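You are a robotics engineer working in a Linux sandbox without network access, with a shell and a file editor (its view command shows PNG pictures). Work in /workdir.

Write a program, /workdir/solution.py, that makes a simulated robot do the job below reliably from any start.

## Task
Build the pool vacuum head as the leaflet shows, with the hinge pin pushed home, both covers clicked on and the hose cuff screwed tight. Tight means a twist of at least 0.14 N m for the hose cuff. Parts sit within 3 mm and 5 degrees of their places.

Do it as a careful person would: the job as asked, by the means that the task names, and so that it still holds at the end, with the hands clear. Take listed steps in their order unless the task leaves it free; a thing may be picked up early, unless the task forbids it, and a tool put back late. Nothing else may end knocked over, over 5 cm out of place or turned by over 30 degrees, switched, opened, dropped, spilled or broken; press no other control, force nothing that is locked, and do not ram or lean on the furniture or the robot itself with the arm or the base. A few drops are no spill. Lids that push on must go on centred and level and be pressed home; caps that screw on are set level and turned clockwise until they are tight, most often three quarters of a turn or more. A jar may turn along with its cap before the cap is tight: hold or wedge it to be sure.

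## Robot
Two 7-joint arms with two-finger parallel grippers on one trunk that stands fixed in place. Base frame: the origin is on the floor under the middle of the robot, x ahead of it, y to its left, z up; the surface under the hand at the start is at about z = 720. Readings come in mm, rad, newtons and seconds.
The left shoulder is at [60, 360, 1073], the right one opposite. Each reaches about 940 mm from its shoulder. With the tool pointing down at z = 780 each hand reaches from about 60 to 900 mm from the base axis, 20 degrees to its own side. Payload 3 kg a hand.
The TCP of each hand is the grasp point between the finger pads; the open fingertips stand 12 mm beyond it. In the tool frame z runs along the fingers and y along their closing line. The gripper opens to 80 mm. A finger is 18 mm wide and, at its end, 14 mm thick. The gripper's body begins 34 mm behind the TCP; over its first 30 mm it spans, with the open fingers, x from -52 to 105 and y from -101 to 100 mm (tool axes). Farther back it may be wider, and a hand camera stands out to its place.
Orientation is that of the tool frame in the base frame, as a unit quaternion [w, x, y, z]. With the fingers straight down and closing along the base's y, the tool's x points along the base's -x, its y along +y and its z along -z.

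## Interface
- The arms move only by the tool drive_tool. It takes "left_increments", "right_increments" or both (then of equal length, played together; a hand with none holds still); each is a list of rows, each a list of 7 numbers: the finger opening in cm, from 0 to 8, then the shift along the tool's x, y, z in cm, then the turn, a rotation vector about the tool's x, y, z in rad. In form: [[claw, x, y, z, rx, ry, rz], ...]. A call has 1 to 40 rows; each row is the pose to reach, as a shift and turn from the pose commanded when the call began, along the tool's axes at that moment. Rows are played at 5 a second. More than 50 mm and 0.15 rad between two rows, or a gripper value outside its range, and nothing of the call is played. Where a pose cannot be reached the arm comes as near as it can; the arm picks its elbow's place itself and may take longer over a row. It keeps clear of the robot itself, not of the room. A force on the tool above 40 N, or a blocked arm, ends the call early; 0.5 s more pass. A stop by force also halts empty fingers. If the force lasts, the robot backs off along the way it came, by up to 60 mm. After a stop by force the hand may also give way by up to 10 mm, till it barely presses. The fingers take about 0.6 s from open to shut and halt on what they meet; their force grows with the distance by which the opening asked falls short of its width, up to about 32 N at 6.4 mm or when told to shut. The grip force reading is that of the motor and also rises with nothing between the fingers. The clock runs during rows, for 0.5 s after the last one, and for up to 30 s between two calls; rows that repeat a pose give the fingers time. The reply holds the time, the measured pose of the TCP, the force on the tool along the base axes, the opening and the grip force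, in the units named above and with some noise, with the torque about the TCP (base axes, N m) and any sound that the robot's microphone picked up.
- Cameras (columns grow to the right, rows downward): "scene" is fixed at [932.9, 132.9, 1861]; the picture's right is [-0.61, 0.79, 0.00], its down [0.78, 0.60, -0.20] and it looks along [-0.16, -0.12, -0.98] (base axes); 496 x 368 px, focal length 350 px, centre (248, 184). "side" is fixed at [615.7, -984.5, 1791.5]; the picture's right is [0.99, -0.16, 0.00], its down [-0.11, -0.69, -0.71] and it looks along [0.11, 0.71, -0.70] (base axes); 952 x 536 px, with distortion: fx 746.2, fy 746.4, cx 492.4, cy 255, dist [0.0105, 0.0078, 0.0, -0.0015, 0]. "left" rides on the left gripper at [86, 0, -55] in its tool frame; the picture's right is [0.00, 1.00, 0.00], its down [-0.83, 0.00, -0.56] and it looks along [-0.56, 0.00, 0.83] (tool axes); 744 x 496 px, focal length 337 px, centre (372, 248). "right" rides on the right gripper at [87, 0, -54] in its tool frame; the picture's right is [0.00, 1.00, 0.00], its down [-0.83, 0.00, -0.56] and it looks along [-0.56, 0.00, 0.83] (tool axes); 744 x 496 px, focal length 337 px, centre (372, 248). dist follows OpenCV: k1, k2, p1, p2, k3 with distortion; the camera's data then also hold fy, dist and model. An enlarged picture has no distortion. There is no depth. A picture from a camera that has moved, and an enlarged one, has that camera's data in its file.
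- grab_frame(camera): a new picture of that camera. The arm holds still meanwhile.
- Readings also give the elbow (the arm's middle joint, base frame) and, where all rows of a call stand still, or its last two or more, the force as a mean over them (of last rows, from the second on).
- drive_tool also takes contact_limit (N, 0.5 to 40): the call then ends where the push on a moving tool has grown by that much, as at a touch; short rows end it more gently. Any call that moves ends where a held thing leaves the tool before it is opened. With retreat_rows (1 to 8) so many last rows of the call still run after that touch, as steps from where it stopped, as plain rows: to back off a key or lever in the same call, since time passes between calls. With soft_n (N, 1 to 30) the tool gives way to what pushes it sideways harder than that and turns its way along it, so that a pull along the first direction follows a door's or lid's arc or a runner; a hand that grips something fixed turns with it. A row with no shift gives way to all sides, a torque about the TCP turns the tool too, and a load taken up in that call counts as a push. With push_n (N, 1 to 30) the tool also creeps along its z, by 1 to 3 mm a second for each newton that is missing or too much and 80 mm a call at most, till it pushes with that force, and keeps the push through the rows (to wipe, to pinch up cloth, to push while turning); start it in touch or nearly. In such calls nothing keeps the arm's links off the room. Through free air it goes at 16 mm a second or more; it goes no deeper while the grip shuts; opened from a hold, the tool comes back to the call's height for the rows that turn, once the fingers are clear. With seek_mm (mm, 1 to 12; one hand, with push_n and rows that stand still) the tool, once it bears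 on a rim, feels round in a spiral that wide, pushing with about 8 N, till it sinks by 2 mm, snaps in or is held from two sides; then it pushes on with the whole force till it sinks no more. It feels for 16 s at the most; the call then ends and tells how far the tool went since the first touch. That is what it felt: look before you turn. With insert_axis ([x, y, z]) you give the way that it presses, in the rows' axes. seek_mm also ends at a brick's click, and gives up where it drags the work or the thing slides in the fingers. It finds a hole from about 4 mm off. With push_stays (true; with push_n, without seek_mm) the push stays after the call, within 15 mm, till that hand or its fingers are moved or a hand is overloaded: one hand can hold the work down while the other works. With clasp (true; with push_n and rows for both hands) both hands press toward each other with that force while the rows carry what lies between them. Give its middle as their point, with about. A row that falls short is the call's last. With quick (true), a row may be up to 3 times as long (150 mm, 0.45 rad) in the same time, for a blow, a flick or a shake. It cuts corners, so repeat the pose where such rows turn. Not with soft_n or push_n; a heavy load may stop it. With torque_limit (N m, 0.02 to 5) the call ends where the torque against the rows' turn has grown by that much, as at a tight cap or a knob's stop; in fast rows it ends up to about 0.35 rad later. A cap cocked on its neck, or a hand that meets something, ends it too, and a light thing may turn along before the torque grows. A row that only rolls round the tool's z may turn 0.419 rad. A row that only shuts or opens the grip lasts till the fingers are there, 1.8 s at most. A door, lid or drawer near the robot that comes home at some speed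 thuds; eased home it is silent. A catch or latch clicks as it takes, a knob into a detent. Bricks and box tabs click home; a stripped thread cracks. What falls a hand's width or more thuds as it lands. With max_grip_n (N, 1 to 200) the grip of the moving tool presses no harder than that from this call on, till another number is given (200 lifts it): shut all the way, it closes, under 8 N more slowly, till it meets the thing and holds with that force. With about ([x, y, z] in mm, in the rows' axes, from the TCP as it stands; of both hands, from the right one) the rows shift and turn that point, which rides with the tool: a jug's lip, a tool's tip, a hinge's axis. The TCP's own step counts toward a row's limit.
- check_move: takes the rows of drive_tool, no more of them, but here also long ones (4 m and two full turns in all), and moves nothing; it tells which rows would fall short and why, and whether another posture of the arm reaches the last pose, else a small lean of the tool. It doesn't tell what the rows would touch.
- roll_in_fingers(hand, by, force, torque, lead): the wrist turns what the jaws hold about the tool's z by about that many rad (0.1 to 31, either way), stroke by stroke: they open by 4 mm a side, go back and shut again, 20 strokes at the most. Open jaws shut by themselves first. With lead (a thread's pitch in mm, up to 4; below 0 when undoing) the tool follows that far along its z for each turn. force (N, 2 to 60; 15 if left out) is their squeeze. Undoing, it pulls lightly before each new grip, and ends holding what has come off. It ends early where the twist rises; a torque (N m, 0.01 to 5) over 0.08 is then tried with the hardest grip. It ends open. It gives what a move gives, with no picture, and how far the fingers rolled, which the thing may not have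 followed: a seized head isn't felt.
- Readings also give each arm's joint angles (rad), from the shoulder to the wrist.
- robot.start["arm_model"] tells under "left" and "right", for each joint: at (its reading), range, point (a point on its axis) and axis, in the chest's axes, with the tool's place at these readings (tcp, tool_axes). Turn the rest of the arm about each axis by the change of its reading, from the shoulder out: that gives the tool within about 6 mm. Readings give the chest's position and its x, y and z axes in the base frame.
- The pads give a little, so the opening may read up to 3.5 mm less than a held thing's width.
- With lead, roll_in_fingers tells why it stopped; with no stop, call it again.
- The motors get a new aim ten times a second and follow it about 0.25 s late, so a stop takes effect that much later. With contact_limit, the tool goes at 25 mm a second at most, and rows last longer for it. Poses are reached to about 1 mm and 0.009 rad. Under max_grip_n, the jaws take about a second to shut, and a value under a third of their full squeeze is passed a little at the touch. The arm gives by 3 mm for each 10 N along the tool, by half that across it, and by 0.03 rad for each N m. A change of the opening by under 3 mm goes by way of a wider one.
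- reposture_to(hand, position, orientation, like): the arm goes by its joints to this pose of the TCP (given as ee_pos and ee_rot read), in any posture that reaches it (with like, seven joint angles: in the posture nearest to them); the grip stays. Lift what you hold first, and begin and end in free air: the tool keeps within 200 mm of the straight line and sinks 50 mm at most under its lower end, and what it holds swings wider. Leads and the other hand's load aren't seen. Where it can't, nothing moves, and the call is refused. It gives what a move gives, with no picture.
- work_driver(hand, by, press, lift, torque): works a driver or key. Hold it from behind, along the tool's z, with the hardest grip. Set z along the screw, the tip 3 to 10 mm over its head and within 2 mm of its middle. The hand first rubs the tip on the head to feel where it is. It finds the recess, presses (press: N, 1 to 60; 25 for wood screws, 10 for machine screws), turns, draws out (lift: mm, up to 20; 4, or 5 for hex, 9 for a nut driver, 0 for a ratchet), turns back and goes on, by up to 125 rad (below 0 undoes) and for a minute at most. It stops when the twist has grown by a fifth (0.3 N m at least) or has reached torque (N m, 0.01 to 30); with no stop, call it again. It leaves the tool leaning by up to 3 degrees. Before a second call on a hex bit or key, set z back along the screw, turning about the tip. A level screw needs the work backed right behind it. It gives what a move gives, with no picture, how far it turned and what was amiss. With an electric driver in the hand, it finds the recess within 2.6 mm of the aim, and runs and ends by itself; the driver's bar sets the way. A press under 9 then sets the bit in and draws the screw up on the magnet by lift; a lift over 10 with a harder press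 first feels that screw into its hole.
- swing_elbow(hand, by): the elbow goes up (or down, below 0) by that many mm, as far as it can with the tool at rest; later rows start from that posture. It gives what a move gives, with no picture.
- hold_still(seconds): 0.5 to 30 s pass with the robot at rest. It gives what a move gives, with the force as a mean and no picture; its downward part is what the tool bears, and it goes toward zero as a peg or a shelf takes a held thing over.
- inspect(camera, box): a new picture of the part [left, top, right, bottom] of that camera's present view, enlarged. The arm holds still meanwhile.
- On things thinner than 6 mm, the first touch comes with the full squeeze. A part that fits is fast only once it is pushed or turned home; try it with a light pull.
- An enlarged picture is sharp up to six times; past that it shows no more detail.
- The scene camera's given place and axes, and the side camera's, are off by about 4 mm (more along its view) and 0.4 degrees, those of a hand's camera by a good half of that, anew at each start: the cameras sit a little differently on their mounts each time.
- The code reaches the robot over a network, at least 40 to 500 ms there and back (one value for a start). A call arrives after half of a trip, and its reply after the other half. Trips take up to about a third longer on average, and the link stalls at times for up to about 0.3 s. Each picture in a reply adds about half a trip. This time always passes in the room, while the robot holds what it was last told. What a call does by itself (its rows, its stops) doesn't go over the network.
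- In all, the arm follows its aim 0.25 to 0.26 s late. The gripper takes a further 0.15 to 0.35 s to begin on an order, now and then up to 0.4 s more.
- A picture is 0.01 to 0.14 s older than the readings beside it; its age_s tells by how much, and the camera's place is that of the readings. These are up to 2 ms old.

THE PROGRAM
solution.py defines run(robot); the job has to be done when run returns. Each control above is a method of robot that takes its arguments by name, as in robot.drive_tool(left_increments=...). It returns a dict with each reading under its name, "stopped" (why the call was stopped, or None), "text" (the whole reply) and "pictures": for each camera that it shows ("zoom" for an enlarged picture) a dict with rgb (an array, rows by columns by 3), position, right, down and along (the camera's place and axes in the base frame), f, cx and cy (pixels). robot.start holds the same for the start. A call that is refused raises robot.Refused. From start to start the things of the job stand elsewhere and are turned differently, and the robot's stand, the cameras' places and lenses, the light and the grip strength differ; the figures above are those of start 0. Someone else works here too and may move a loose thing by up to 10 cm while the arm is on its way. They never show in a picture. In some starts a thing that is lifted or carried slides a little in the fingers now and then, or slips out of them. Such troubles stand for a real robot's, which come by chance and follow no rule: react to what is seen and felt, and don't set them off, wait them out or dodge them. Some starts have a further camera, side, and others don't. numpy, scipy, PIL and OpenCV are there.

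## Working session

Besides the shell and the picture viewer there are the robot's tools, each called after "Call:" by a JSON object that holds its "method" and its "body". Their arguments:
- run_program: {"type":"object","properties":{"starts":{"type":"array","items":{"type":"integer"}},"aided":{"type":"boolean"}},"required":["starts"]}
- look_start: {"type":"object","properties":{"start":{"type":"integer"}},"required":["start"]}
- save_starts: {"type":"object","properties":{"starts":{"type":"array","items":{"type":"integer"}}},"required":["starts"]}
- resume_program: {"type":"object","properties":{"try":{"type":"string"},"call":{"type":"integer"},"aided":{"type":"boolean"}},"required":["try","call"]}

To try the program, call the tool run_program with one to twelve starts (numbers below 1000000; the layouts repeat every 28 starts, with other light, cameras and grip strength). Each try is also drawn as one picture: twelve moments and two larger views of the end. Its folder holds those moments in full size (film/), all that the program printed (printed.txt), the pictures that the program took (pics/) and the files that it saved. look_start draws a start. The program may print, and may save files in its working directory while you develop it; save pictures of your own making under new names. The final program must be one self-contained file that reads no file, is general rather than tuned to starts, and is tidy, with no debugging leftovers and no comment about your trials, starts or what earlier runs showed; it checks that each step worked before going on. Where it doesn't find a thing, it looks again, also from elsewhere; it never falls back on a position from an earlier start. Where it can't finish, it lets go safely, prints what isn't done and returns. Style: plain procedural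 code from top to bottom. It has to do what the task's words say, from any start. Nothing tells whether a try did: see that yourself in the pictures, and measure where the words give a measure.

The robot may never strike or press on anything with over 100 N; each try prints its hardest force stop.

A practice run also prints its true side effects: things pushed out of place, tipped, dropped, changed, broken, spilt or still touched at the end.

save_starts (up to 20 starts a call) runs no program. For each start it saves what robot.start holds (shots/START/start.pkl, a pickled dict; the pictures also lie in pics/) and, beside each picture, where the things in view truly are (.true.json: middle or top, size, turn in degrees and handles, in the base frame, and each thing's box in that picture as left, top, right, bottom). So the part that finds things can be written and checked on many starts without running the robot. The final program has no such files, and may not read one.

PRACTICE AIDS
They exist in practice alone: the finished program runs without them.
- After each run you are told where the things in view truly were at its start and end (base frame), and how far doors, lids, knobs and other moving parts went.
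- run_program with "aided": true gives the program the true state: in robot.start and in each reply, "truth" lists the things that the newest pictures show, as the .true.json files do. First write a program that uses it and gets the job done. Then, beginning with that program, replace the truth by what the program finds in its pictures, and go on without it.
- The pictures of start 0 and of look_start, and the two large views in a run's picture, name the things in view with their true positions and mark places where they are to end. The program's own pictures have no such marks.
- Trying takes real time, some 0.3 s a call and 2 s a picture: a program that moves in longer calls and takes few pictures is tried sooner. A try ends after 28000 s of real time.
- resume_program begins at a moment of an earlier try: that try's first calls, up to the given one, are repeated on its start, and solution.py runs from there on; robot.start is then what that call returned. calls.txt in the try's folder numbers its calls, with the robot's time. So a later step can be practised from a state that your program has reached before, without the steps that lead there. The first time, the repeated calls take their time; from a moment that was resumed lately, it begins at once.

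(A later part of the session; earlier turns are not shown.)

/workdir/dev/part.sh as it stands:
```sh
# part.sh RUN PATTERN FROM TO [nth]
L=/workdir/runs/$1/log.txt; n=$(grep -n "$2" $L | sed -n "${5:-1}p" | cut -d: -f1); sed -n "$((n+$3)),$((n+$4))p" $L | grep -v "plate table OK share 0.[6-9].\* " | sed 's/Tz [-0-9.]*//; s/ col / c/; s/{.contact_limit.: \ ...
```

Call:
{"method": "run_program", "body": {"starts": [2000,2001,2002,2003,2004,2005,2006,2007,2008,2009,2010,2011]}}

```text
start 2000: the program ran to its end; ended at 735 s after 362 calls; force stops 0; side effects: none; picture: runs/031_start2000/film.png
truly, at the start (base frame, mm): vacuum head plate middle [749.0, 60.0, 749.0], turned -88.0 degrees; pole handle middle [652.0, -154.0, 733.0], turned -88.0 degrees; hinge pin middle [658.0, -306.0, 730.0], turned -67.0 degrees; vacuum head wheel middle [841.0, -212.0, 748.0], turned -71.0 degrees; ballast weight middle [682.0, 470.0, 728.0], turned -92.0 degrees; vacuum head wheel middle [861.0, -268.0, 748.0], turned -71.0 degrees; ballast weight middle [647.0, 402.0, 728.0], turned -120.0 degrees; vacuum head wheel middle [879.0, -326.0, 748.0], turned -71.0 degrees; ballast weight middle [634.0, 312.0, 728.0], turned -81.0 degrees; vacuum head wheel middle [901.0, -381.0, 748.0], turned -71.0 degrees; ballast weight middle [643.0, 260.0, 728.0], turned -102.0 degrees; wheel cover middle [828.0, 450.0, 730.0], turned -96.0 degrees; wheel cover middle [846.0, 311.0, 730.0], turned -95.0 degrees; hose cuff middle [712.0, -214.0, 748.0], turned -74.0 degrees
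truly, at the end (base frame, mm): vacuum head plate middle [663.0, -2.0, 749.0], turned -87.0 degrees; pole handle middle [721.0, 2.0, 766.0], turned -87.0 degrees; hinge pin middle [664.0, -16.0, 766.0], turned -86.0 degrees; vacuum head wheel middle [713.0, 102.0, 743.0], turned -87.0 degrees; ballast weight middle [660.0, 68.0, 742.0], turned -87.0 degrees; vacuum head wheel middle [722.0, -98.0, 743.0], turned -87.0 degrees; ballast weight middle [669.0, -132.0, 742.0], turned -87.0 degrees; vacuum head wheel middle [603.0, 96.0, 743.0], turned -88.0 degrees; ballast weight middle [666.0, -70.0, 742.0], turned -87.0 degrees; vacuum head wheel middle [612.0, -104.0, 743.0], turned -87.0 degrees; ballast weight middle [657.0, 130.0, 742.0], turned -87.0 degrees; wheel cover middle [668.0, -102.0, 763.0], turned -87.0 degrees; wheel cover middle [658.0, 98.0, 763.0], turned -87.0 degrees; hose cuff middle [611.0, -4.0, 778.0], turned 124.0 degrees; slotted lateral middle [761.0, -552.0, 734.0], turned -87.0 degrees; slotted lateral middle [751.0, -618.0, 734.0], turned -92.0 degrees
pictures 112 calls 362 real 1017 failed fits 0 {'drops': 0, 'surveys': 1, 'inspects': 2, 'installs': 14, 'aside': 0, 'pushes': 14, 'giveup': 0, 'short': 1, 'repost': 0, 'tumbled': 0}

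start 2001: the program ran to its end; ended at 710 s after 360 calls; force stops 0; side effects: none; picture: runs/031_start2001/film.png
truly, at the start (base frame, mm): vacuum head plate middle [794.0, 43.0, 749.0], turned -77.0 degrees; pole handle middle [719.0, -212.0, 733.0], turned -90.0 degrees; hinge pin middle [614.0, -274.0, 730.0], turned -106.0 degrees; vacuum head wheel middle [908.0, -192.0, 748.0], turned -107.0 degrees; ballast weight middle [640.0, 477.0, 728.0], turned -93.0 degrees; vacuum head wheel middle [891.0, -249.0, 748.0], turned -107.0 degrees; ballast weight middle [659.0, 363.0, 728.0], turned -87.0 degrees; vacuum head wheel middle [871.0, -306.0, 748.0], turned -107.0 degrees; ballast weight middle [679.0, 301.0, 728.0], turned -86.0 degrees; vacuum head wheel middle [856.0, -364.0, 748.0], turned -107.0 degrees; ballast weight middle [619.0, 239.0, 728.0], turned -114.0 degrees; wheel cover middle [833.0, 442.0, 730.0], turned -104.0 degrees; wheel cover middle [845.0, 302.0, 730.0], turned -90.0 degrees; hose cuff middle [740.0, -316.0, 748.0], turned -91.0 degrees
truly, at the end (base frame, mm): vacuum head plate middle [661.0, -10.0, 749.0], turned -91.0 degrees; pole handle middle [719.0, -11.0, 766.0], turned -91.0 degrees; hinge pin middle [661.0, -25.0, 765.0], turned -90.0 degrees; vacuum head wheel middle [606.0, -111.0, 743.0], turned -91.0 degrees; ballast weight middle [660.0, -141.0, 742.0], turned -91.0 degrees; vacuum head wheel middle [607.0, 89.0, 743.0], turned -91.0 degrees; ballast weight middle [663.0, 121.0, 742.0], turned -91.0 degrees; vacuum head wheel middle [715.0, -111.0, 743.0], turned -91.0 degrees; ballast weight middle [660.0, -79.0, 742.0], turned -91.0 degrees; vacuum head wheel middle [718.0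, 89.0, 743.0], turned -90.0 degrees; ballast weight middle [662.0, 58.0, 742.0], turned -91.0 degrees; wheel cover middle [660.0, -110.0, 763.0], turned -90.0 degrees; wheel cover middle [662.0, 90.0, 763.0], turned -91.0 degrees; hose cuff middle [609.0, -9.0, 778.0], turned 119.0 degrees; slotted lateral middle [761.0, -552.0, 734.0], turned -87.0 degrees; slotted lateral middle [751.0, -618.0, 734.0], turned -92.0 degrees
pictures 109 calls 360 real 1009 failed fits 0 {'drops': 0, 'surveys': 1, 'inspects': 2, 'installs': 14, 'aside': 0, 'pushes': 13, 'giveup': 0, 'short': 0, 'repost': 0, 'tumbled': 0}

start 2002: the program ran to its end; ended at 773 s after 395 calls; force stops 0; side effects: none; picture: runs/031_start2002/film.png
truly, at the start (base frame, mm): vacuum head plate middle [801.0, 50.0, 749.0], turned -97.0 degrees; pole handle middle [692.0, -164.0, 733.0], turned -74.0 degrees; hinge pin middle [586.0, -208.0, 730.0], turned -92.0 degrees; vacuum head wheel middle [815.0, -195.0, 748.0], turned -65.0 degrees; ballast weight middle [652.0, 472.0, 728.0], turned -97.0 degrees; vacuum head wheel middle [841.0, -249.0, 748.0], turned -65.0 degrees; ballast weight middle [684.0, 379.0, 728.0], turned -83.0 degrees; vacuum head wheel middle [864.0, -304.0, 748.0], turned -65.0 degrees; ballast weight middle [622.0, 208.0, 728.0], turned -104.0 degrees; vacuum head wheel middle [892.0, -357.0, 748.0], turned -65.0 degrees; ballast weight middle [644.0, 314.0, 728.0], turned -92.0 degrees; wheel cover middle [827.0, 445.0, 730.0], turned -80.0 degrees; wheel cover middle [856.0, 308.0, 730.0], turned -92.0 degrees; hose cuff middle [709.0, -254.0, 748.0], turned -74.0 degrees; wheel rest middle [853.0, -277.0, 725.0], turned -65.0 degrees
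truly, at the end (base frame, mm): vacuum head plate middle [647.0, -16.0, 749.0], turned -96.0 degrees; pole handle middle [705.0, -22.0, 766.0], turned -96.0 degrees; hinge pin middle [645.0, -31.0, 765.0], turned -96.0 degrees; vacuum head wheel middle [713.0, 78.0, 743.0], turned -96.0 degrees; ballast weight middle [633.0, -147.0, 742.0], turned -97.0 degrees; vacuum head wheel middle [691.0, -120.0, 743.0], turned -96.0 degrees; ballast weight middle [640.0, -84.0, 742.0], turned -96.0 degrees; vacuum head wheel middle [603.0, 89.0, 743.0], turned -96.0 degrees; ballast weight middle [654.0, 53.0, 742.0], turned -96.0 degrees; vacuum head wheel middle [581.0, -110.0, 743.0], turned -96.0 degrees; ballast weight middle [661.0, 115.0, 742.0], turned -96.0 degrees; wheel cover middle [658.0, 83.0, 763.0], turned -96.0 degrees; wheel cover middle [636.0, -115.0, 763.0], turned -96.0 degrees; hose cuff middle [595.0, -10.0, 778.0], turned 115.0 degrees; slotted lateral middle [761.0, -552.0, 734.0], turned -87.0 degrees; slotted lateral middle [751.0, -618.0, 734.0], turned -92.0 degrees
pictures 120 calls 395 real 1076 failed fits 4 {'drops': 0, 'surveys': 2, 'inspects': 3, 'installs': 15, 'aside': 0, 'pushes': 14, 'giveup': 0, 'short': 2, 'repost': 3, 'tumbled': 1}

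start 2003: the program ran to its end; ended at 701 s after 382 calls; force stops 0; side effects: none; picture: runs/031_start2003/film.png
truly, at the start (base frame, mm): vacuum head plate middle [737.0, 30.0, 749.0], turned -92.0 degrees; pole handle middle [711.0, -186.0, 733.0], turned -112.0 degrees; hinge pin middle [617.0, -287.0, 730.0], turned -69.0 degrees; vacuum head wheel middle [855.0, -185.0, 748.0], turned -89.0 degrees; ballast weight middle [661.0, 447.0, 728.0], turned -82.0 degrees; vacuum head wheel middle [856.0, -245.0, 748.0], turned -89.0 degrees; ballast weight middle [675.0, 359.0, 728.0], turned -88.0 degrees; vacuum head wheel middle [855.0, -305.0, 748.0], turned -89.0 degrees; ballast weight middle [637.0, 306.0, 728.0], turned -89.0 degrees; vacuum head wheel middle [859.0, -365.0, 748.0], turned -89.0 degrees; ballast weight middle [663.0, 261.0, 728.0], turned -73.0 degrees; wheel cover middle [812.0, 418.0, 730.0], turned -97.0 degrees; wheel cover middle [823.0, 255.0, 730.0], turned -93.0 degrees; hose cuff middle [696.0, -324.0, 748.0], turned -74.0 degrees; wheel rest middle [856.0, -275.0, 725.0], turned -89.0 degrees
truly, at the end (base frame, mm): vacuum head plate middle [668.0, -18.0, 749.0], turned -91.0 degrees; pole handle middle [727.0, -20.0, 766.0], turned -91.0 degrees; hinge pin middle [667.0, -33.0, 765.0], turned -93.0 degrees; vacuum head wheel middle [611.0, -118.0, 743.0], turned -91.0 degrees; ballast weight middle [665.0, -150.0, 742.0], turned -91.0 degrees; vacuum head wheel middle [614.0, 84.0, 743.0], turned -91.0 degrees; ballast weight middle [670.0, 51.0, 742.0], turned -91.0 degrees; vacuum head wheel middle [725.0, 81.0, 743.0], turned -91.0 degrees; ballast weight middle [671.0, 112.0, 742.0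], turned -91.0 degrees; vacuum head wheel middle [721.0, -119.0, 743.0], turned -91.0 degrees; ballast weight middle [667.0, -87.0, 742.0], turned -91.0 degrees; wheel cover middle [665.0, -118.0, 763.0], turned -91.0 degrees; wheel cover middle [670.0, 82.0, 763.0], turned -91.0 degrees; hose cuff middle [616.0, -17.0, 778.0], turned 135.0 degrees; slotted lateral middle [761.0, -552.0, 734.0], turned -87.0 degrees; slotted lateral middle [751.0, -618.0, 734.0], turned -92.0 degrees
pictures 118 calls 382 real 1069 failed fits 0 {'drops': 0, 'surveys': 1, 'inspects': 2, 'installs': 14, 'aside': 0, 'pushes': 17, 'giveup': 0, 'short': 1, 'repost': 0, 'tumbled': 0}

start 2004: the program ran to its end; ended at 790 s after 382 calls; force stops 0; side effects: none; picture: runs/031_start2004/film.png
truly, at the start (base frame, mm): vacuum head plate middle [756.0, 45.0, 749.0], turned -103.0 degrees; pole handle middle [689.0, -181.0, 733.0], turned -80.0 degrees; hinge pin middle [620.0, -282.0, 730.0], turned -99.0 degrees; vacuum head wheel middle [930.0, -188.0, 748.0], turned -115.0 degrees; ballast weight middle [669.0, 487.0, 728.0], turned -121.0 degrees; vacuum head wheel middle [904.0, -243.0, 748.0], turned -115.0 degrees; ballast weight middle [646.0, 373.0, 728.0], turned -124.0 degrees; vacuum head wheel middle [877.0, -296.0, 748.0], turned -115.0 degrees; ballast weight middle [621.0, 305.0, 728.0], turned -83.0 degrees; vacuum head wheel middle [853.0, -351.0, 748.0], turned -115.0 degrees; ballast weight middle [681.0, 259.0, 728.0], turned -105.0 degrees; wheel cover middle [835.0, 452.0, 730.0], turned -83.0 degrees; wheel cover middle [828.0, 298.0, 730.0], turned -82.0 degrees; hose cuff middle [765.0, -286.0, 748.0], turned -97.0 degrees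; wheel rest middle [891.0, -269.0, 725.0], turned -115.0 degrees; slotted lateral middle [761.0, -552.0, 734.0], turned -87.0 degrees
truly, at the end (base frame, mm): vacuum head plate middle [663.0, -10.0, 749.0], turned -89.0 degrees; pole handle middle [722.0, -8.0, 766.0], turned -89.0 degrees; hinge pin middle [664.0, -25.0, 765.0], turned -89.0 degrees; vacuum head wheel middle [609.0, -111.0, 743.0], turned 91.0 degrees; ballast weight middle [665.0, -141.0, 742.0], turned -89.0 degrees; vacuum head wheel middle [607.0, 89.0, 743.0], turned -89.0 degrees; ballast weight middle [662.0, 59.0, 742.0], turned -89.0 degrees; vacuum head wheel middle [720.0, -109.0, 743.0], turned 91.0 degrees; ballast weight middle [665.0, -79.0, 742.0], turned -89.0 degrees; vacuum head wheel middle [717.0, 92.0, 743.0], turned -89.0 degrees; ballast weight middle [662.0, 121.0, 742.0], turned -89.0 degrees; wheel cover middle [662.0, 90.0, 763.0], turned -89.0 degrees; wheel cover middle [665.0, -110.0, 763.0], turned -89.0 degrees; hose cuff middle [611.0, -11.0, 778.0], turned 114.0 degrees; slotted lateral middle [761.0, -552.0, 734.0], turned -87.0 degrees; slotted lateral middle [751.0, -618.0, 734.0], turned -92.0 degrees
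pictures 114 calls 382 real 1081 failed fits 0 {'drops': 0, 'surveys': 1, 'inspects': 2, 'installs': 15, 'aside': 1, 'pushes': 13, 'giveup': 0, 'short': 1, 'repost': 0, 'tumbled': 1}

start 2005: the program ran to its end; ended at 1100 s after 488 calls; force stops 0; side effects: none; picture: runs/031_start2005/film.png
truly, at the start (base frame, mm): vacuum head plate middle [804.0, 26.0, 749.0], turned -90.0 degrees; pole handle middle [641.0, -179.0, 733.0], turned -89.0 degrees; hinge pin middle [608.0, -315.0, 730.0], turned -71.0 degrees; vacuum head wheel middle [836.0, -202.0, 748.0], turned -99.0 degrees; ballast weight middle [674.0, 479.0, 728.0], turned -97.0 degrees; vacuum head wheel middle [826.0, -262.0, 748.0], turned -99.0 degrees; ballast weight middle [629.0, 418.0, 728.0], turned -112.0 degrees; vacuum head wheel middle [814.0, -320.0, 748.0], turned -99.0 degrees; ballast weight middle [682.0, 334.0, 728.0], turned -71.0 degrees; vacuum head wheel middle [806.0, -380.0, 748.0], turned -99.0 degrees; ballast weight middle [648.0, 257.0, 728.0], turned -66.0 degrees; wheel cover middle [849.0, 453.0, 730.0], turned -91.0 degrees; wheel cover middle [829.0, 334.0, 730.0], turned -87.0 degrees; hose cuff middle [715.0, -255.0, 748.0], turned -71.0 degrees; wheel rest middle [820.0, -291.0, 725.0], turned -99.0 degrees
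truly, at the end (base frame, mm): vacuum head plate middle [664.0, -12.0, 749.0], turned -90.0 degrees; pole handle middle [722.0, -12.0, 766.0], turned -89.0 degrees; hinge pin middle [664.0, -26.0, 766.0], turned -90.0 degrees; vacuum head wheel middle [836.0, -202.0, 748.0], turned -99.0 degrees; ballast weight middle [674.0, 479.0, 728.0], turned -97.0 degrees; vacuum head wheel middle [1047.0, -267.0, 742.0], turned -96.0 degrees; ballast weight middle [629.0, 418.0, 728.0], turned -112.0 degrees; vacuum head wheel middle [718.0, -112.0, 743.0], turned -90.0 degrees; ballast weight middle [682.0, 334.0, 728.0], turned -71.0 degrees; vacuum head wheel middle [719.0, 88.0, 743.0], turned -90.0 degrees; ballast weight middle [648.0, 257.0, 728.0], turned -66.0 degrees; wheel cover middle [849.0, 453.0, 730.0], turned -91.0 degrees; wheel cover middle [829.0, 334.0, 730.0], turned -87.0 degrees; hose cuff middle [715.0, -255.0, 748.0], turned -71.0 degrees; slotted lateral middle [761.0, -552.0, 734.0], turned -87.0 degrees; slotted lateral middle [751.0, -618.0, 734.0], turned -92.0 degrees
Not done: cannot find the wheel. Left to do: fit a wheel, fit a wheel, fit a weight, fit a weight, fit a weight, fit a weight, fit a cover, fit a cover, fit a cuff, tighten the cuff.
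pictures 182 calls 488 real 1169 failed fits 6 {'drops': 1, 'surveys': 5, 'inspects': 4, 'installs': 6, 'aside': 0, 'pushes': 4, 'giveup': 1, 'short': 1, 'repost': 24, 'tumbled': 28}

start 2006: the program ran to its end; ended at 675 s after 362 calls; force stops 0; side effects: none; picture: runs/031_start2006/film.png
truly, at the start (base frame, mm): vacuum head plate middle [760.0, 64.0, 749.0], turned -82.0 degrees; pole handle middle [652.0, -194.0, 733.0], turned -98.0 degrees; hinge pin middle [648.0, -308.0, 730.0], turned -77.0 degrees; vacuum head wheel middle [828.0, -145.0, 748.0], turned -84.0 degrees; ballast weight middle [627.0, 474.0, 728.0], turned -111.0 degrees; vacuum head wheel middle [834.0, -205.0, 748.0], turned -84.0 degrees; ballast weight middle [625.0, 418.0, 728.0], turned -80.0 degrees; vacuum head wheel middle [837.0, -265.0, 748.0], turned -84.0 degrees; ballast weight middle [625.0, 362.0, 728.0], turned -68.0 degrees; vacuum head wheel middle [846.0, -324.0, 748.0], turned -84.0 degrees; ballast weight middle [653.0, 289.0, 728.0], turned -102.0 degrees; wheel cover middle [862.0, 432.0, 730.0], turned -87.0 degrees; wheel cover middle [835.0, 298.0, 730.0], turned -83.0 degrees; hose cuff middle [727.0, -271.0, 748.0], turned -63.0 degrees; slotted lateral middle [751.0, -618.0, 734.0], turned -92.0 degrees
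truly, at the end (base frame, mm): vacuum head plate middle [672.0, -10.0, 749.0], turned -92.0 degrees; pole handle middle [730.0, -13.0, 766.0], turned -92.0 degrees; hinge pin middle [671.0, -26.0, 765.0], turned -91.0 degrees; vacuum head wheel middle [614.0, -109.0, 743.0], turned -92.0 degrees; ballast weight middle [668.0, -141.0, 742.0], turned -92.0 degrees; vacuum head wheel middle [621.0, 91.0, 743.0], turned -92.0 degrees; ballast weight middle [676.0, 121.0, 742.0], turned -92.0 degrees; vacuum head wheel middle [724.0, -113.0, 743.0], turned -92.0 degrees; ballast weight middle [669.0, -79.0, 742.0], turned -92.0 degrees; vacuum head wheel middle [730.0, 88.0, 743.0], turned -92.0 degrees; ballast weight middle [674.0, 59.0, 742.0], turned -92.0 degrees; wheel cover middle [675.0, 90.0, 763.0], turned -92.0 degrees; wheel cover middle [668.0, -110.0, 763.0], turned -92.0 degrees; hose cuff middle [620.0, -8.0, 778.0], turned 130.0 degrees; slotted lateral middle [761.0, -552.0, 734.0], turned -87.0 degrees; slotted lateral middle [751.0, -618.0, 734.0], turned -92.0 degrees
pictures 109 calls 362 real 982 failed fits 0 {'drops': 0, 'surveys': 1, 'inspects': 2, 'installs': 14, 'aside': 0, 'pushes': 13, 'giveup': 0, 'short': 0, 'repost': 1, 'tumbled': 0}

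start 2007: the program ran to its end; ended at 1068 s after 519 calls; force stops 0; side effects: none; picture: runs/031_start2007/film.png
truly, at the start (base frame, mm): vacuum head plate middle [805.0, 60.0, 749.0], turned -83.0 degrees; pole handle middle [655.0, -194.0, 733.0], turned -100.0 degrees; hinge pin middle [589.0, -307.0, 730.0], turned -88.0 degrees; vacuum head wheel middle [869.0, -196.0, 748.0], turned -99.0 degrees; ballast weight middle [755.0, 497.0, 728.0], turned -95.0 degrees; vacuum head wheel middle [860.0, -255.0, 748.0], turned -99.0 degrees; ballast weight middle [667.0, 418.0, 728.0], turned -83.0 degrees; vacuum head wheel middle [849.0, -314.0, 748.0], turned -99.0 degrees; ballast weight middle [604.0, 310.0, 728.0], turned -79.0 degrees; vacuum head wheel middle [842.0, -374.0, 748.0], turned -99.0 degrees; ballast weight middle [605.0, 164.0, 728.0], turned -92.0 degrees; wheel cover middle [818.0, 402.0, 730.0], turned -92.0 degrees; wheel cover middle [833.0, 288.0, 730.0], turned -91.0 degrees; hose cuff middle [746.0, -295.0, 748.0], turned -67.0 degrees; wheel rest middle [854.0, -284.0, 725.0], turned -99.0 degrees
truly, at the end (base frame, mm): vacuum head plate middle [666.0, 4.0, 749.0], turned -90.0 degrees; pole handle middle [724.0, 5.0, 766.0], turned -89.0 degrees; hinge pin middle [666.0, -10.0, 766.0], turned -89.0 degrees; vacuum head wheel middle [611.0, -97.0, 743.0], turned -90.0 degrees; ballast weight middle [665.0, 74.0, 742.0], turned -90.0 degrees; vacuum head wheel middle [610.0, 104.0, 743.0], turned -90.0 degrees; ballast weight middle [666.0, -65.0, 742.0], turned -90.0 degrees; vacuum head wheel middle [721.0, -96.0, 743.0], turned -90.0 degrees; ballast weight middle [665.0, 135.0, 742.0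], turned -90.0 degrees; vacuum head wheel middle [721.0, 105.0, 743.0], turned -90.0 degrees; ballast weight middle [667.0, -127.0, 742.0], turned 90.0 degrees; wheel cover middle [666.0, -96.0, 763.0], turned -90.0 degrees; wheel cover middle [665.0, 104.0, 763.0], turned -90.0 degrees; hose cuff middle [614.0, 4.0, 778.0], turned 28.0 degrees; slotted lateral middle [761.0, -552.0, 734.0], turned -87.0 degrees; slotted lateral middle [751.0, -618.0, 734.0], turned -92.0 degrees
pictures 155 calls 519 real 1316 failed fits 4 {'drops': 2, 'surveys': 4, 'inspects': 5, 'installs': 20, 'aside': 3, 'pushes': 13, 'giveup': 2, 'short': 2, 'repost': 8, 'tumbled': 6}

start 2008: the program ran to its end; ended at 781 s after 435 calls; force stops 0; side effects: none; picture: runs/031_start2008/film.png
truly, at the start (base frame, mm): vacuum head plate middle [815.0, 28.0, 749.0], turned -92.0 degrees; pole handle middle [683.0, -165.0, 733.0], turned -94.0 degrees; hinge pin middle [626.0, -238.0, 730.0], turned -93.0 degrees; vacuum head wheel middle [839.0, -202.0, 748.0], turned -89.0 degrees; ballast weight middle [611.0, 444.0, 728.0], turned -93.0 degrees; vacuum head wheel middle [841.0, -262.0, 748.0], turned -89.0 degrees; ballast weight middle [656.0, 381.0, 728.0], turned -65.0 degrees; vacuum head wheel middle [840.0, -322.0, 748.0], turned -89.0 degrees; ballast weight middle [643.0, 308.0, 728.0], turned -111.0 degrees; vacuum head wheel middle [843.0, -382.0, 748.0], turned -89.0 degrees; ballast weight middle [667.0, 222.0, 728.0], turned -106.0 degrees; wheel cover middle [800.0, 416.0, 730.0], turned -100.0 degrees; wheel cover middle [857.0, 274.0, 730.0], turned -87.0 degrees; hose cuff middle [708.0, -306.0, 748.0], turned -122.0 degrees
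truly, at the end (base frame, mm): vacuum head plate middle [656.0, -14.0, 749.0], turned -90.0 degrees; pole handle middle [714.0, -13.0, 766.0], turned -90.0 degrees; hinge pin middle [656.0, -28.0, 766.0], turned -89.0 degrees; vacuum head wheel middle [601.0, -114.0, 743.0], turned -90.0 degrees; ballast weight middle [654.0, 55.0, 742.0], turned -90.0 degrees; vacuum head wheel middle [599.0, 86.0, 743.0], turned -90.0 degrees; ballast weight middle [655.0, 118.0, 742.0], turned -90.0 degrees; vacuum head wheel middle [712.0, -113.0, 743.0], turned -90.0 degrees; ballast weight middle [656.0, -145.0, 742.0], turned -90.0 degrees; vacuum head wheel middle [710.0, 87.0, 743.0], turned -89.0 degrees; ballast weight middle [656.0, -83.0, 742.0], turned -90.0 degrees; wheel cover middle [656.0, -114.0, 763.0], turned -90.0 degrees; wheel cover middle [655.0, 86.0, 763.0], turned -90.0 degrees; hose cuff middle [604.0, -14.0, 778.0], turned 89.0 degrees; slotted lateral middle [761.0, -552.0, 734.0], turned -87.0 degrees; slotted lateral middle [751.0, -618.0, 734.0], turned -92.0 degrees
pictures 134 calls 435 real 1159 failed fits 0 {'drops': 0, 'surveys': 1, 'inspects': 2, 'installs': 17, 'aside': 0, 'pushes': 18, 'giveup': 0, 'short': 2, 'repost': 1, 'tumbled': 0}

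start 2009: the program ran to its end; ended at 914 s after 430 calls; force stops 0; side effects: none; picture: runs/031_start2009/film.png
truly, at the start (base frame, mm): vacuum head plate middle [781.0, 58.0, 749.0], turned -73.0 degrees; pole handle middle [713.0, -188.0, 733.0], turned -105.0 degrees; hinge pin middle [679.0, -266.0, 730.0], turned -71.0 degrees; vacuum head wheel middle [844.0, -217.0, 748.0], turned -88.0 degrees; ballast weight middle [636.0, 454.0, 728.0], turned -63.0 degrees; vacuum head wheel middle [845.0, -277.0, 748.0], turned -88.0 degrees; ballast weight middle [643.0, 365.0, 728.0], turned -106.0 degrees; vacuum head wheel middle [845.0, -337.0, 748.0], turned -88.0 degrees; ballast weight middle [640.0, 305.0, 728.0], turned -102.0 degrees; vacuum head wheel middle [849.0, -397.0, 748.0], turned -88.0 degrees; ballast weight middle [650.0, 261.0, 728.0], turned -94.0 degrees; wheel cover middle [911.0, 423.0, 730.0], turned -79.0 degrees; wheel cover middle [815.0, 290.0, 730.0], turned -90.0 degrees; hose cuff middle [754.0, -309.0, 748.0], turned -99.0 degrees; slotted lateral middle [766.0, -691.0, 734.0], turned -89.0 degrees; slotted lateral middle [751.0, -618.0, 734.0], turned -92.0 degrees
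truly, at the end (base frame, mm): vacuum head plate middle [659.0, -3.0, 749.0], turned -92.0 degrees; pole handle middle [717.0, -5.0, 766.0], turned -92.0 degrees; hinge pin middle [658.0, -18.0, 765.0], turned -91.0 degrees; vacuum head wheel middle [599.0, -100.0, 743.0], turned -92.0 degrees; ballast weight middle [657.0, -72.0, 742.0], turned -92.0 degrees; vacuum head wheel middle [608.0, 99.0, 743.0], turned -92.0 degrees; ballast weight middle [654.0, -134.0, 742.0], turned -92.0 degrees; vacuum head wheel middle [709.0, -104.0, 743.0], turned -92.0 degrees; ballast weight middle [664.0, 129.0, 742.0], turned -92.0 degrees; vacuum head wheel middle [718.0, 96.0, 743.0], turned -92.0 degrees; ballast weight middle [661.0, 67.0, 742.0], turned -92.0 degrees; wheel cover middle [663.0, 97.0, 763.0], turned -92.0 degrees; wheel cover middle [655.0, -103.0, 763.0], turned -92.0 degrees; hose cuff middle [607.0, -1.0, 778.0], turned 112.0 degrees; slotted lateral middle [761.0, -552.0, 734.0], turned -87.0 degrees; slotted lateral middle [751.0, -618.0, 734.0], turned -92.0 degrees
pictures 131 calls 430 real 1205 failed fits 1 {'drops': 0, 'surveys': 2, 'inspects': 3, 'installs': 16, 'aside': 1, 'pushes': 14, 'giveup': 1, 'short': 1, 'repost': 1, 'tumbled': 2}

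start 2010: the program ran to its end; ended at 1083 s after 502 calls; force stops 0; side effects: none; picture: runs/031_start2010/film.png
truly, at the start (base frame, mm): vacuum head plate middle [747.0, 50.0, 749.0], turned -66.0 degrees; pole handle middle [696.0, -196.0, 733.0], turned -76.0 degrees; hinge pin middle [609.0, -318.0, 730.0], turned -84.0 degrees; vacuum head wheel middle [826.0, -193.0, 748.0], turned -81.0 degrees; ballast weight middle [624.0, 451.0, 728.0], turned -64.0 degrees; vacuum head wheel middle [836.0, -252.0, 748.0], turned -81.0 degrees; ballast weight middle [604.0, 360.0, 728.0], turned -98.0 degrees; vacuum head wheel middle [843.0, -312.0, 748.0], turned -81.0 degrees; ballast weight middle [651.0, 319.0, 728.0], turned -93.0 degrees; vacuum head wheel middle [855.0, -371.0, 748.0], turned -81.0 degrees; ballast weight middle [646.0, 261.0, 728.0], turned -93.0 degrees; wheel cover middle [869.0, 449.0, 730.0], turned -78.0 degrees; wheel cover middle [862.0, 315.0, 730.0], turned -93.0 degrees; hose cuff middle [698.0, -287.0, 748.0], turned -116.0 degrees; wheel rest middle [840.0, -282.0, 725.0], turned -81.0 degrees
truly, at the end (base frame, mm): vacuum head plate middle [662.0, -14.0, 749.0], turned -92.0 degrees; pole handle middle [721.0, -16.0, 766.0], turned -91.0 degrees; hinge pin middle [662.0, -29.0, 765.0], turned -93.0 degrees; vacuum head wheel middle [611.0, 88.0, 743.0], turned -93.0 degrees; ballast weight middle [660.0, -83.0, 742.0], turned -92.0 degrees; vacuum head wheel middle [714.0, -117.0, 743.0], turned -92.0 degrees; ballast weight middle [657.0, -144.0, 742.0], turned -92.0 degrees; vacuum head wheel middle [721.0, 85.0, 743.0], turned -92.0 degrees; ballast weight middle [667.0, 118.0, 742.0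], turned -92.0 degrees; vacuum head wheel middle [603.0, -111.0, 743.0], turned -92.0 degrees; ballast weight middle [664.0, 55.0, 742.0], turned -93.0 degrees; wheel cover middle [666.0, 86.0, 763.0], turned -92.0 degrees; wheel cover middle [658.0, -114.0, 763.0], turned -92.0 degrees; hose cuff middle [610.0, -12.0, 778.0], turned 98.0 degrees; slotted lateral middle [761.0, -552.0, 734.0], turned -87.0 degrees; slotted lateral middle [751.0, -618.0, 734.0], turned -92.0 degrees
pictures 162 calls 502 real 1348 failed fits 6 {'drops': 2, 'surveys': 5, 'inspects': 6, 'installs': 18, 'aside': 0, 'pushes': 18, 'giveup': 3, 'short': 0, 'repost': 3, 'tumbled': 4}

start 2011: the program ran to its end; ended at 1179 s after 530 calls; force stops 0; side effects: none; picture: runs/031_start2011/film.png
truly, at the start (base frame, mm): vacuum head plate middle [781.0, 48.0, 749.0], turned -96.0 degrees; pole handle middle [676.0, -172.0, 733.0], turned -112.0 degrees; hinge pin middle [617.0, -298.0, 730.0], turned -63.0 degrees; vacuum head wheel middle [842.0, -194.0, 748.0], turned -97.0 degrees; ballast weight middle [620.0, 465.0, 728.0], turned -78.0 degrees; vacuum head wheel middle [835.0, -254.0, 748.0], turned -97.0 degrees; ballast weight middle [617.0, 413.0, 728.0], turned -115.0 degrees; vacuum head wheel middle [826.0, -313.0, 748.0], turned -97.0 degrees; ballast weight middle [663.0, 319.0, 728.0], turned -100.0 degrees; vacuum head wheel middle [821.0, -373.0, 748.0], turned -97.0 degrees; ballast weight middle [634.0, 249.0, 728.0], turned -86.0 degrees; wheel cover middle [856.0, 441.0, 730.0], turned -65.0 degrees; wheel cover middle [826.0, 292.0, 730.0], turned -90.0 degrees; hose cuff middle [699.0, -284.0, 748.0], turned -108.0 degrees; wheel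 rest middle [830.0, -284.0, 725.0], turned -97.0 degrees
truly, at the end (base frame, mm): vacuum head plate middle [660.0, -10.0, 749.0], turned -92.0 degrees; pole handle middle [719.0, -13.0, 766.0], turned 87.0 degrees; hinge pin middle [660.0, -25.0, 765.0], turned -93.0 degrees; vacuum head wheel middle [600.0, -107.0, 743.0], turned -92.0 degrees; ballast weight middle [666.0, 121.0, 742.0], turned -92.0 degrees; vacuum head wheel middle [609.0, 93.0, 743.0], turned -93.0 degrees; ballast weight middle [655.0, -141.0, 742.0], turned -92.0 degrees; vacuum head wheel middle [710.0, -111.0, 743.0], turned -92.0 degrees; ballast weight middle [663.0, 60.0, 742.0], turned -92.0 degrees; vacuum head wheel middle [719.0, 89.0, 743.0], turned -92.0 degrees; ballast weight middle [657.0, -79.0, 742.0], turned -93.0 degrees; wheel cover middle [664.0, 90.0, 763.0], turned -92.0 degrees; wheel cover middle [656.0, -110.0, 763.0], turned -93.0 degrees; hose cuff middle [608.0, -7.0, 778.0], turned 85.0 degrees; slotted lateral middle [761.0, -552.0, 734.0], turned -87.0 degrees; slotted lateral middle [751.0, -618.0, 734.0], turned -92.0 degrees
pictures 164 calls 530 real 1456 failed fits 11 {'drops': 2, 'surveys': 4, 'inspects': 5, 'installs': 20, 'aside': 3, 'pushes': 17, 'giveup': 3, 'short': 1, 'repost': 1, 'tumbled': 5}
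```

```bash
cd /workdir; W=200 sh dev/part.sh 031_start2005 "left the tool" -14 22; grep -h "left the tool" runs/0*/log.txt | wc -l; grep -n "start 2005" -A3 /dev/null; sed -n 1,3p runs/031_start2005/calls.txt
```

```text
< install None
> install ('wheel', (-55, 100, 22.6), 0, 'real 445 s')
> grasp 
plan wheel [ 822.7 -262.3  746.6] right cost 6.7 grip [  0.   0. -19.   0.   0.   0.]
c133 t280 r 8 [821.0, -262.0, 861.1] gap 33.8 F [0.3, 0.1, 0.3]    
p[45] wheel table OK share 0.79* c1.00 moved [-3.5 -0.8  0.8  0.1  0.  -0.2]  
c135 t282 r 4 [824.8, -260.9, 791.7] gap 33.8 F [-0.5, -0.1, -0.9]    
p[46] wheel table OK share 0.77* c1.00 moved [ 0.1 -0.   0.3  0.1  0.   0. ]  
c137 t284 r 3 [823.7, -261.5, 791.6] gap 33.8 F [0.3, 0.1, 0.2]    
c138 t286 r 3 [823.5, -261.5, 767.0] gap 33.8 F [0.8, -0.2, 0.0]  L5  
c139 t287 r 4 [823.4, -261.6, 767.0] gap 19.5 F [-0.4, 0.3, 0.2]    
< grasp True
> put_in 
c140 t289 r 5 [823.7, -261.7, 782.5] gap 19.5 F [-0.5, -0.2, -1.5]    
c141 t291 r 17 [762.9, -164.2, 836.0] gap 0.0 F [-0.7, 0.9, 0.2]   STOP  the held thing left the tool; the comma 
< put_in False
> give_up 
> set_down 
c142 t293 r 4 [763.5, -166.2, 836.0] gap 34.0 F [-0.4, 0.1, 0.0]    
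c143 t295 r 6 [764.0, -166.1, 881.5] gap 34.0 F [-0.3, -0.1, -1.0]    
< set_down None
> survey 
c144 t299 r 15 [449.7, -420.4, 999.7] gap 34.0 F [0.4, 0.1, 0.2]    
c145 t301 l 10 [640.3, 258.9, 1008.2] gap 79.1 F [0.4, 0.6, 0.7]    
c147 t304 r 10 [639.9, -259.5, 1009.6] gap 34.0 F [-0.9, 0.0, -0.2]    
p[47] weight table OK share 0.76* c1.00 moved [-0.5  2.  -0.  -0.   0.  -0.3]  
p[47] cuff table FAIL share 0.00* c0.00 moved [0. 0. 0. 0. 0. 0.]  
p[48] cuff table OK share 0.91* c1.00 moved [ 1.2 -0.  -0.  -0.  -0.  -0. ]  
p[47] weight table OK share 0.81* c1.00 moved [-1.3 -1.6 -0.   0.  -0.  -0.8]  
p[47] weight table OK share 0.73* c1.00 moved [-0.3 -2.8 -0.   0.   0.  -0.7]  
p[47] cover table OK share 0.80* c0.99 moved [-3.1 -0.3  0.   0.   0.   0.1]  
p[47] cover table OK share 0.74* c1.00 moved [-3.2 -2.2 -0.   0.   0.   0.1]  
p[47] wheel table OK share 0.83* c1.00 moved [-5.4 -2.1  0.   0.   0.  -1.7]  
p[47] weight table OK share 0.59* c1.00 moved [ 0.2 -0.2 -0.  -0.  -0.   0.5]  
> find_tumbled wheel [583.   -2.  727.8]
c149 t311 l 10 [450.1, 421.2, 998.6] gap 79.1 F [-0.7, 0.9, 0.9]    
28
1 2.9 s drive_tool
2 4.5 s drive_tool
3 4.6 s grab_frame
```

View /workdir/runs/031_start2005/film.png

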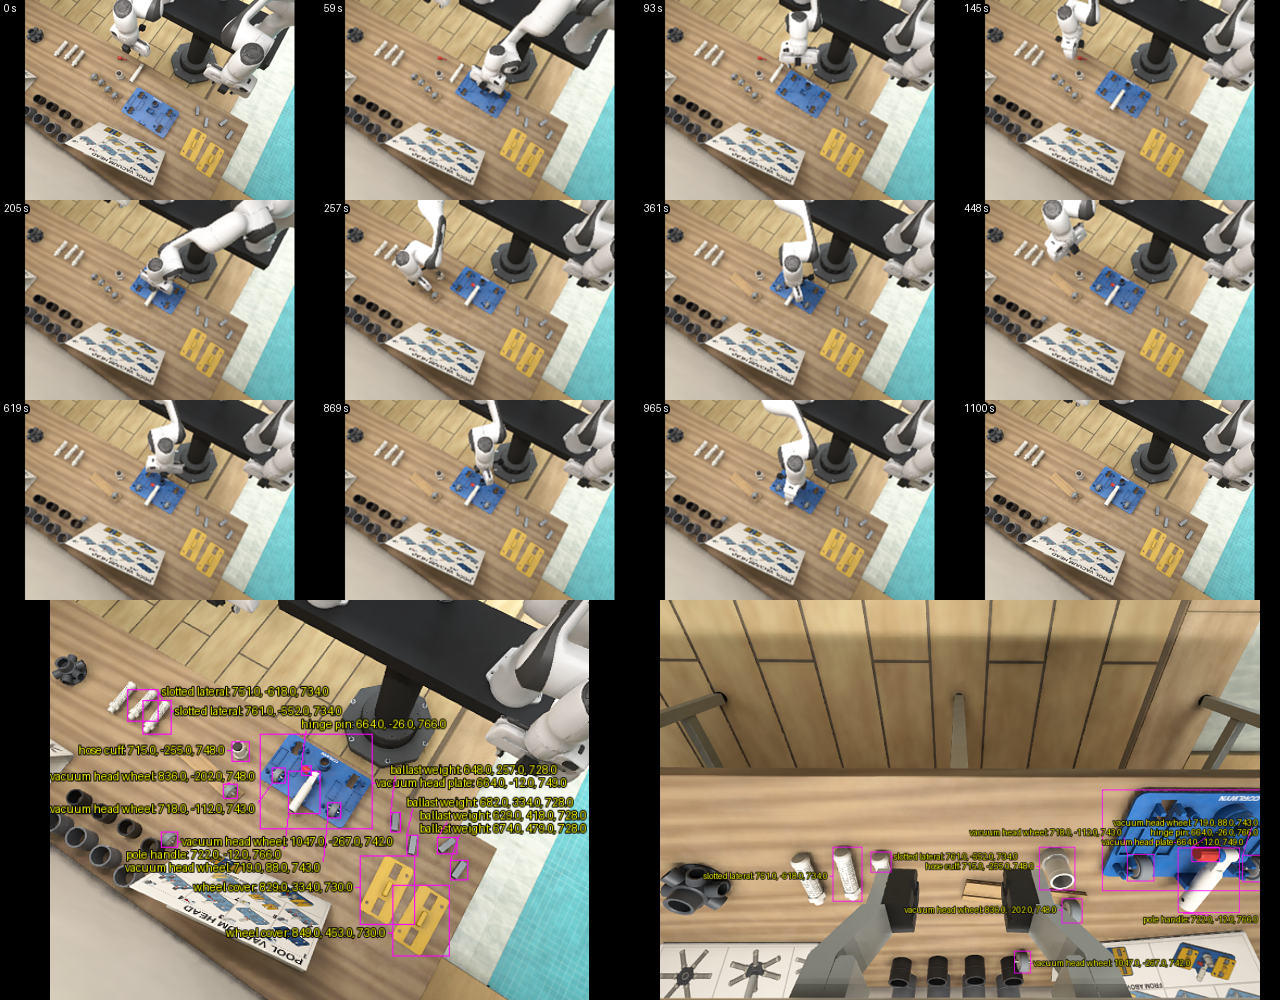

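```bash
cd /workdir; cat > dev/drops.py <<'EOF'
import glob,re,sys
for f in sorted(glob.glob('/workdir/runs/0*/log.txt')):
    L=open(f).read().split('\n')
    for i,l in enumerate(L):
        if 'left the tool' in l and 'INJECT' not in ''.join(L[max(0,i-3):i]):
            j=max(k for k in range(i) if L[k].strip().startswith('plan ')) if any(x.strip().startswith('plan ') for x in L[:i]) else None
            if j is None: continue
            kind=L[j].split()[1]; start=re.search(r'\[(.*?)\]',L[j]).group(1).split()
            cs=[x for x in L[j:i+1] if re.match(r' *c\d+ t',x)]
            g=[k for k,x in enumerate(cs) if float(re.search(r'gap ([-\d.]+)',x).group(1))<float(re.search(r'gap ([-\d.]+)',cs[0]).group(1))-4]
            pos=lambda x:[round(float(v)) for v in re.search(r'\[(.*?)\]',x).group(1).split(',')]
            tt=lambda x:int(re.search(r' t(\d+)',x).group(1))
            g0=cs[g[0]] if g else cs[0]
            d=[a-b for a,b in zip(pos(l),pos(g0))]
            end=next((x for x in L[i:] if '< find_tumbled True' in x or '< survey' in x),'')
            m=re.search(r'\] [\d./*]+ \[(.*?)\]',end)
            e=[round(float(v)) for v in m.group(1).split()[:3]] if m and 'tumbled' in end else end.strip()[:40]
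            print(f[14:-8],kind,[round(float(v)) for v in start],'calls after grip',len(cs)-1-g[0] if g else None,'dt',tt(l)-tt(g0),'moved',d,'end',e)
EOF
python dev/drops.py; grep "reposture" runs/031_start2005/log.txt | cut -c1-260 | sed -n '1p;2p;10p'
```

```text
022_start0 cover [884, 403, 731] calls after grip 2 dt 4 moved [-69, -105, 77] end [875, 397, 724]
022_start1 cover [837, 290, 730] calls after grip 6 dt 11 moved [-51, -94, -18] end [834, 294, 724]
023_start10 cover [708, 318, 731] calls after grip 6 dt 11 moved [-43, -223, -18] end [688, 213, 721]
023_start6 handle [647, -170, 734] calls after grip 2 dt 5 moved [27, 174, 75] end [592, -138, 735]
023_start6 handle [710, -422, 735] calls after grip 6 dt 15 moved [-1, 2, -25] end [652, -469, 734]
023_start6 handle [714, -422, 734] calls after grip 4 dt 10 moved [-6, 9, 64] end [610, -469, 734]
023_start6 wheel [857, -378, 747] calls after grip 2 dt 4 moved [-32, 118, 69] end [856, -381, 748]
027_start11 weight [683, 281, 728] calls after grip 11 dt 22 moved [-20, -424, -62] end 
027_start13 weight [679, 302, 728] calls after grip 2 dt 4 moved [-10, -144, 73] end [666, 310, 728]
027_start14 weight [620, 206, 728] calls after grip 1 dt 2 moved [0, 1, 16] end [620, 207, 728]
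027_start19 wheel [870, -195, 746] calls after grip 2 dt 4 moved [-107, 26, 76] end [793, -181, 743]
027_start20 cover [802, 416, 730] calls after grip 6 dt 11 moved [-30, -110, -18] end [799, 414, 721]
027_start8 weight [625, 337, 728] calls after grip 2 dt 5 moved [34, -225, 69] end [640, 249, 729]
028_start1008 weight [644, 458, 728] calls after grip 8 dt 19 moved [-1, 0, -62] end [643, 456, 728]
028_start1018 weight [623, 378, 728] calls after grip 2 dt 5 moved [38, -260, 48] end [648, 225, 728]
028_start1024 wheel [673, -242, 742] calls after grip 2 dt 5 moved [-31, 59, 75] end [665, -215, 742]
028_start1024 weight [620, 306, 728] calls after grip 2 dt 4 moved [14, -116, 77] end [624, 318, 728]
028_start1024 cuff [765, -286, 748] calls after grip 6 dt 14 moved [-56, 100, -30] end [741, -236, 745]
030_start5 pin [605, -180, 730] calls after grip 2 dt 5 moved [60, 167, 66] end < survey lacking ['pin'] weight[634 299 
031_start2005 wheel [823, -262, 747] calls after grip 2 dt 4 moved [-60, 98, 69] end < survey lacking ['wheel'] plate[664 -13
031_start2007 cuff [747, -295, 747] calls after grip 6 dt 12 moved [-92, 171, -30] end [778, -218, 745]
031_start2007 cuff [688, -242, 748] calls after grip 6 dt 11 moved [-45, 132, -30] end [699, -271, 744]
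031_start2010 weight [652, 320, 728] calls after grip 2 dt 4 moved [10, -200, 68] end [656, 262, 727]
031_start2010 weight [656, 262, 727] calls after grip 6 dt 13 moved [8, -122, -14] end [657, 262, 728]
031_start2011 handle [687, -218, 735] calls after grip 3 dt 8 moved [30, 168, 81] end [655, -77, 748]
031_start2011 weight [617, 414, 728] calls after grip 6 dt 12 moved [12, -161, -14] end [616, 401, 729]
      c191 reposture_to {'hand': 'right', 'position': [449.6, -419.9, 999.2], 'orientation': [0.001, 0.001, 1.0, 0.001], 'like': [0.225, 0.229, 0.091, 1.998, -0.026, 0.915, 0.328]} time_s: 402.7 | left_ee_pos: [451.2, 420.5, 999.0] | left_ee_rot: [-0.001, 0.0,
      c206 reposture_to {'hand': 'right', 'position': [448.8, -420.3, 1000.3], 'orientation': [0.001, -0.002, 1.0, -0.001], 'like': [0.225, 0.229, 0.091, 1.998, -0.026, 0.915, 0.328]} time_s: 439.0 | left_ee_pos: [449.3, 419.9, 999.1] | left_ee_rot: [0.001, 0.
    c300 reposture_to {'hand': 'right', 'position': [450.0, -419.5, 1000.4], 'orientation': [-0.002, -0.001, 1.0, -0.001], 'like': [0.225, 0.229, 0.091, 1.998, -0.026, 0.915, 0.328]} time_s: 659.6 | left_ee_pos: [450.0, 419.5, 1000.8] | left_ee_rot: [-0.001, 0
```

```bash
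cd /workdir; cat > dev/odd.sh <<'EOF'
# odd.sh RUN: the unusual lines of a log, briefly
grep -v "^ *c[0-9]* t.*[0-9]\] *\({[^}]*}\)* *$" /workdir/runs/$1/log.txt | grep "False\|FAIL\|left the tool\|> install\|> make_way\|> give_up\|find_tumbled\|out of reach" | grep -v "FAIL share 0.00\|> find_tumbled" | sed 's/^ *//; s/, .real [0-9]* s.)//; s/> install (/I /; s/ F \[.*STOP//; s/ moved.*//' | cut -c1-${2:-110} | awk '/^I /{if(p)n++; p=$0; next} {if(p)print p; p=""; print "   " $0}'
EOF
for s in 2002 2003 2008 2009; do echo "== $s"; sh dev/odd.sh 031_start$s; done
```

```text
== 2002
   c25 t68 l 15 [765.6, 75.2, 866.6] gap 54.4 F [0.5, -0.8, 0.0] Tz -0.02   ['left hand out of reach, approached 
   c36 t94 r 15 [715.2, 37.3, 870.4] gap 80.0 F [0.1, 0.8, -0.2] Tz -0.01   ['right hand out of reach, approached
I 'handle', (0, 0, 46.2), 0
   < push_in False
I 'cover', (0, -100, 32.1), 0
   p[87] cover table FAIL share 0.13/0.15* col 0.49
   < grasp False
   p[88] cover table FAIL share 0.20* col 0.45
   < find_tumbled True [90, 91] 0.69/0.69* [ 900.   427.3  720.9    0.3   -0.1 -170. ]  8s
== 2003
   c34 t90 r 15 [696.3, 10.7, 858.8] gap 79.8 F [-1.1, 0.5, -0.9] Tz 0.03   ['right hand out of reach, approached
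I 'weight', (0, -131, 22), 0
   < push_in False
I 'cover', (0, -100, 32.1), 0
   < push_in False
I 'cuff', (-52, 0, 37.2), 0
   < push_in False
   < push_in False
== 2008
   c24 t64 l 15 [780.7, 64.8, 872.9] gap 54.3 F [0.1, -0.2, 0.5] Tz 0.0   ['left hand out of reach, approached as
   c35 t89 r 15 [756.0, -1.9, 874.9] gap 80.0 F [0.0, -1.3, -0.5] Tz -0.01   ['right hand out of reach, approache
I 'pin', (0, -19, 46.2), 0
   < push_in False
I 'pin', (0, -19, 46.2), 3
   < shift_plate False
I 'pin', (0, -19, 46.2), 6
   < shift_plate False
I 'pin', (0, -19, 46.2), 9
   < shift_plate False
I 'weight', (0, 69, 22), 0
   < push_in False
== 2009
   c35 t102 r 15 [691.9, 15.2, 857.2] gap 79.8 F [-0.2, 0.4, -0.2] Tz 0.02   ['right hand out of reach, approache
I 'weight', (0, -131, 22), 0
   < push_in False
   < line_up False
   < put_in False
   > give_up 
   < find_tumbled True [63, 64, 65] 0.78*/0.64/0.78/0.47/0.46/0.52/0.57/0.78/0.48 [642.3 371.5 728.6  -0.6   0.9 
I 'cover', (0, 100, 32.1), 0
   > make_way 
   < shift_plate False
   < find_tumbled True [109, 110, 111] 0.81/0.81*/0.19/0.24/0.13 [675.1 266.  720.6   0.2  -0.2 100.7]  38s
```

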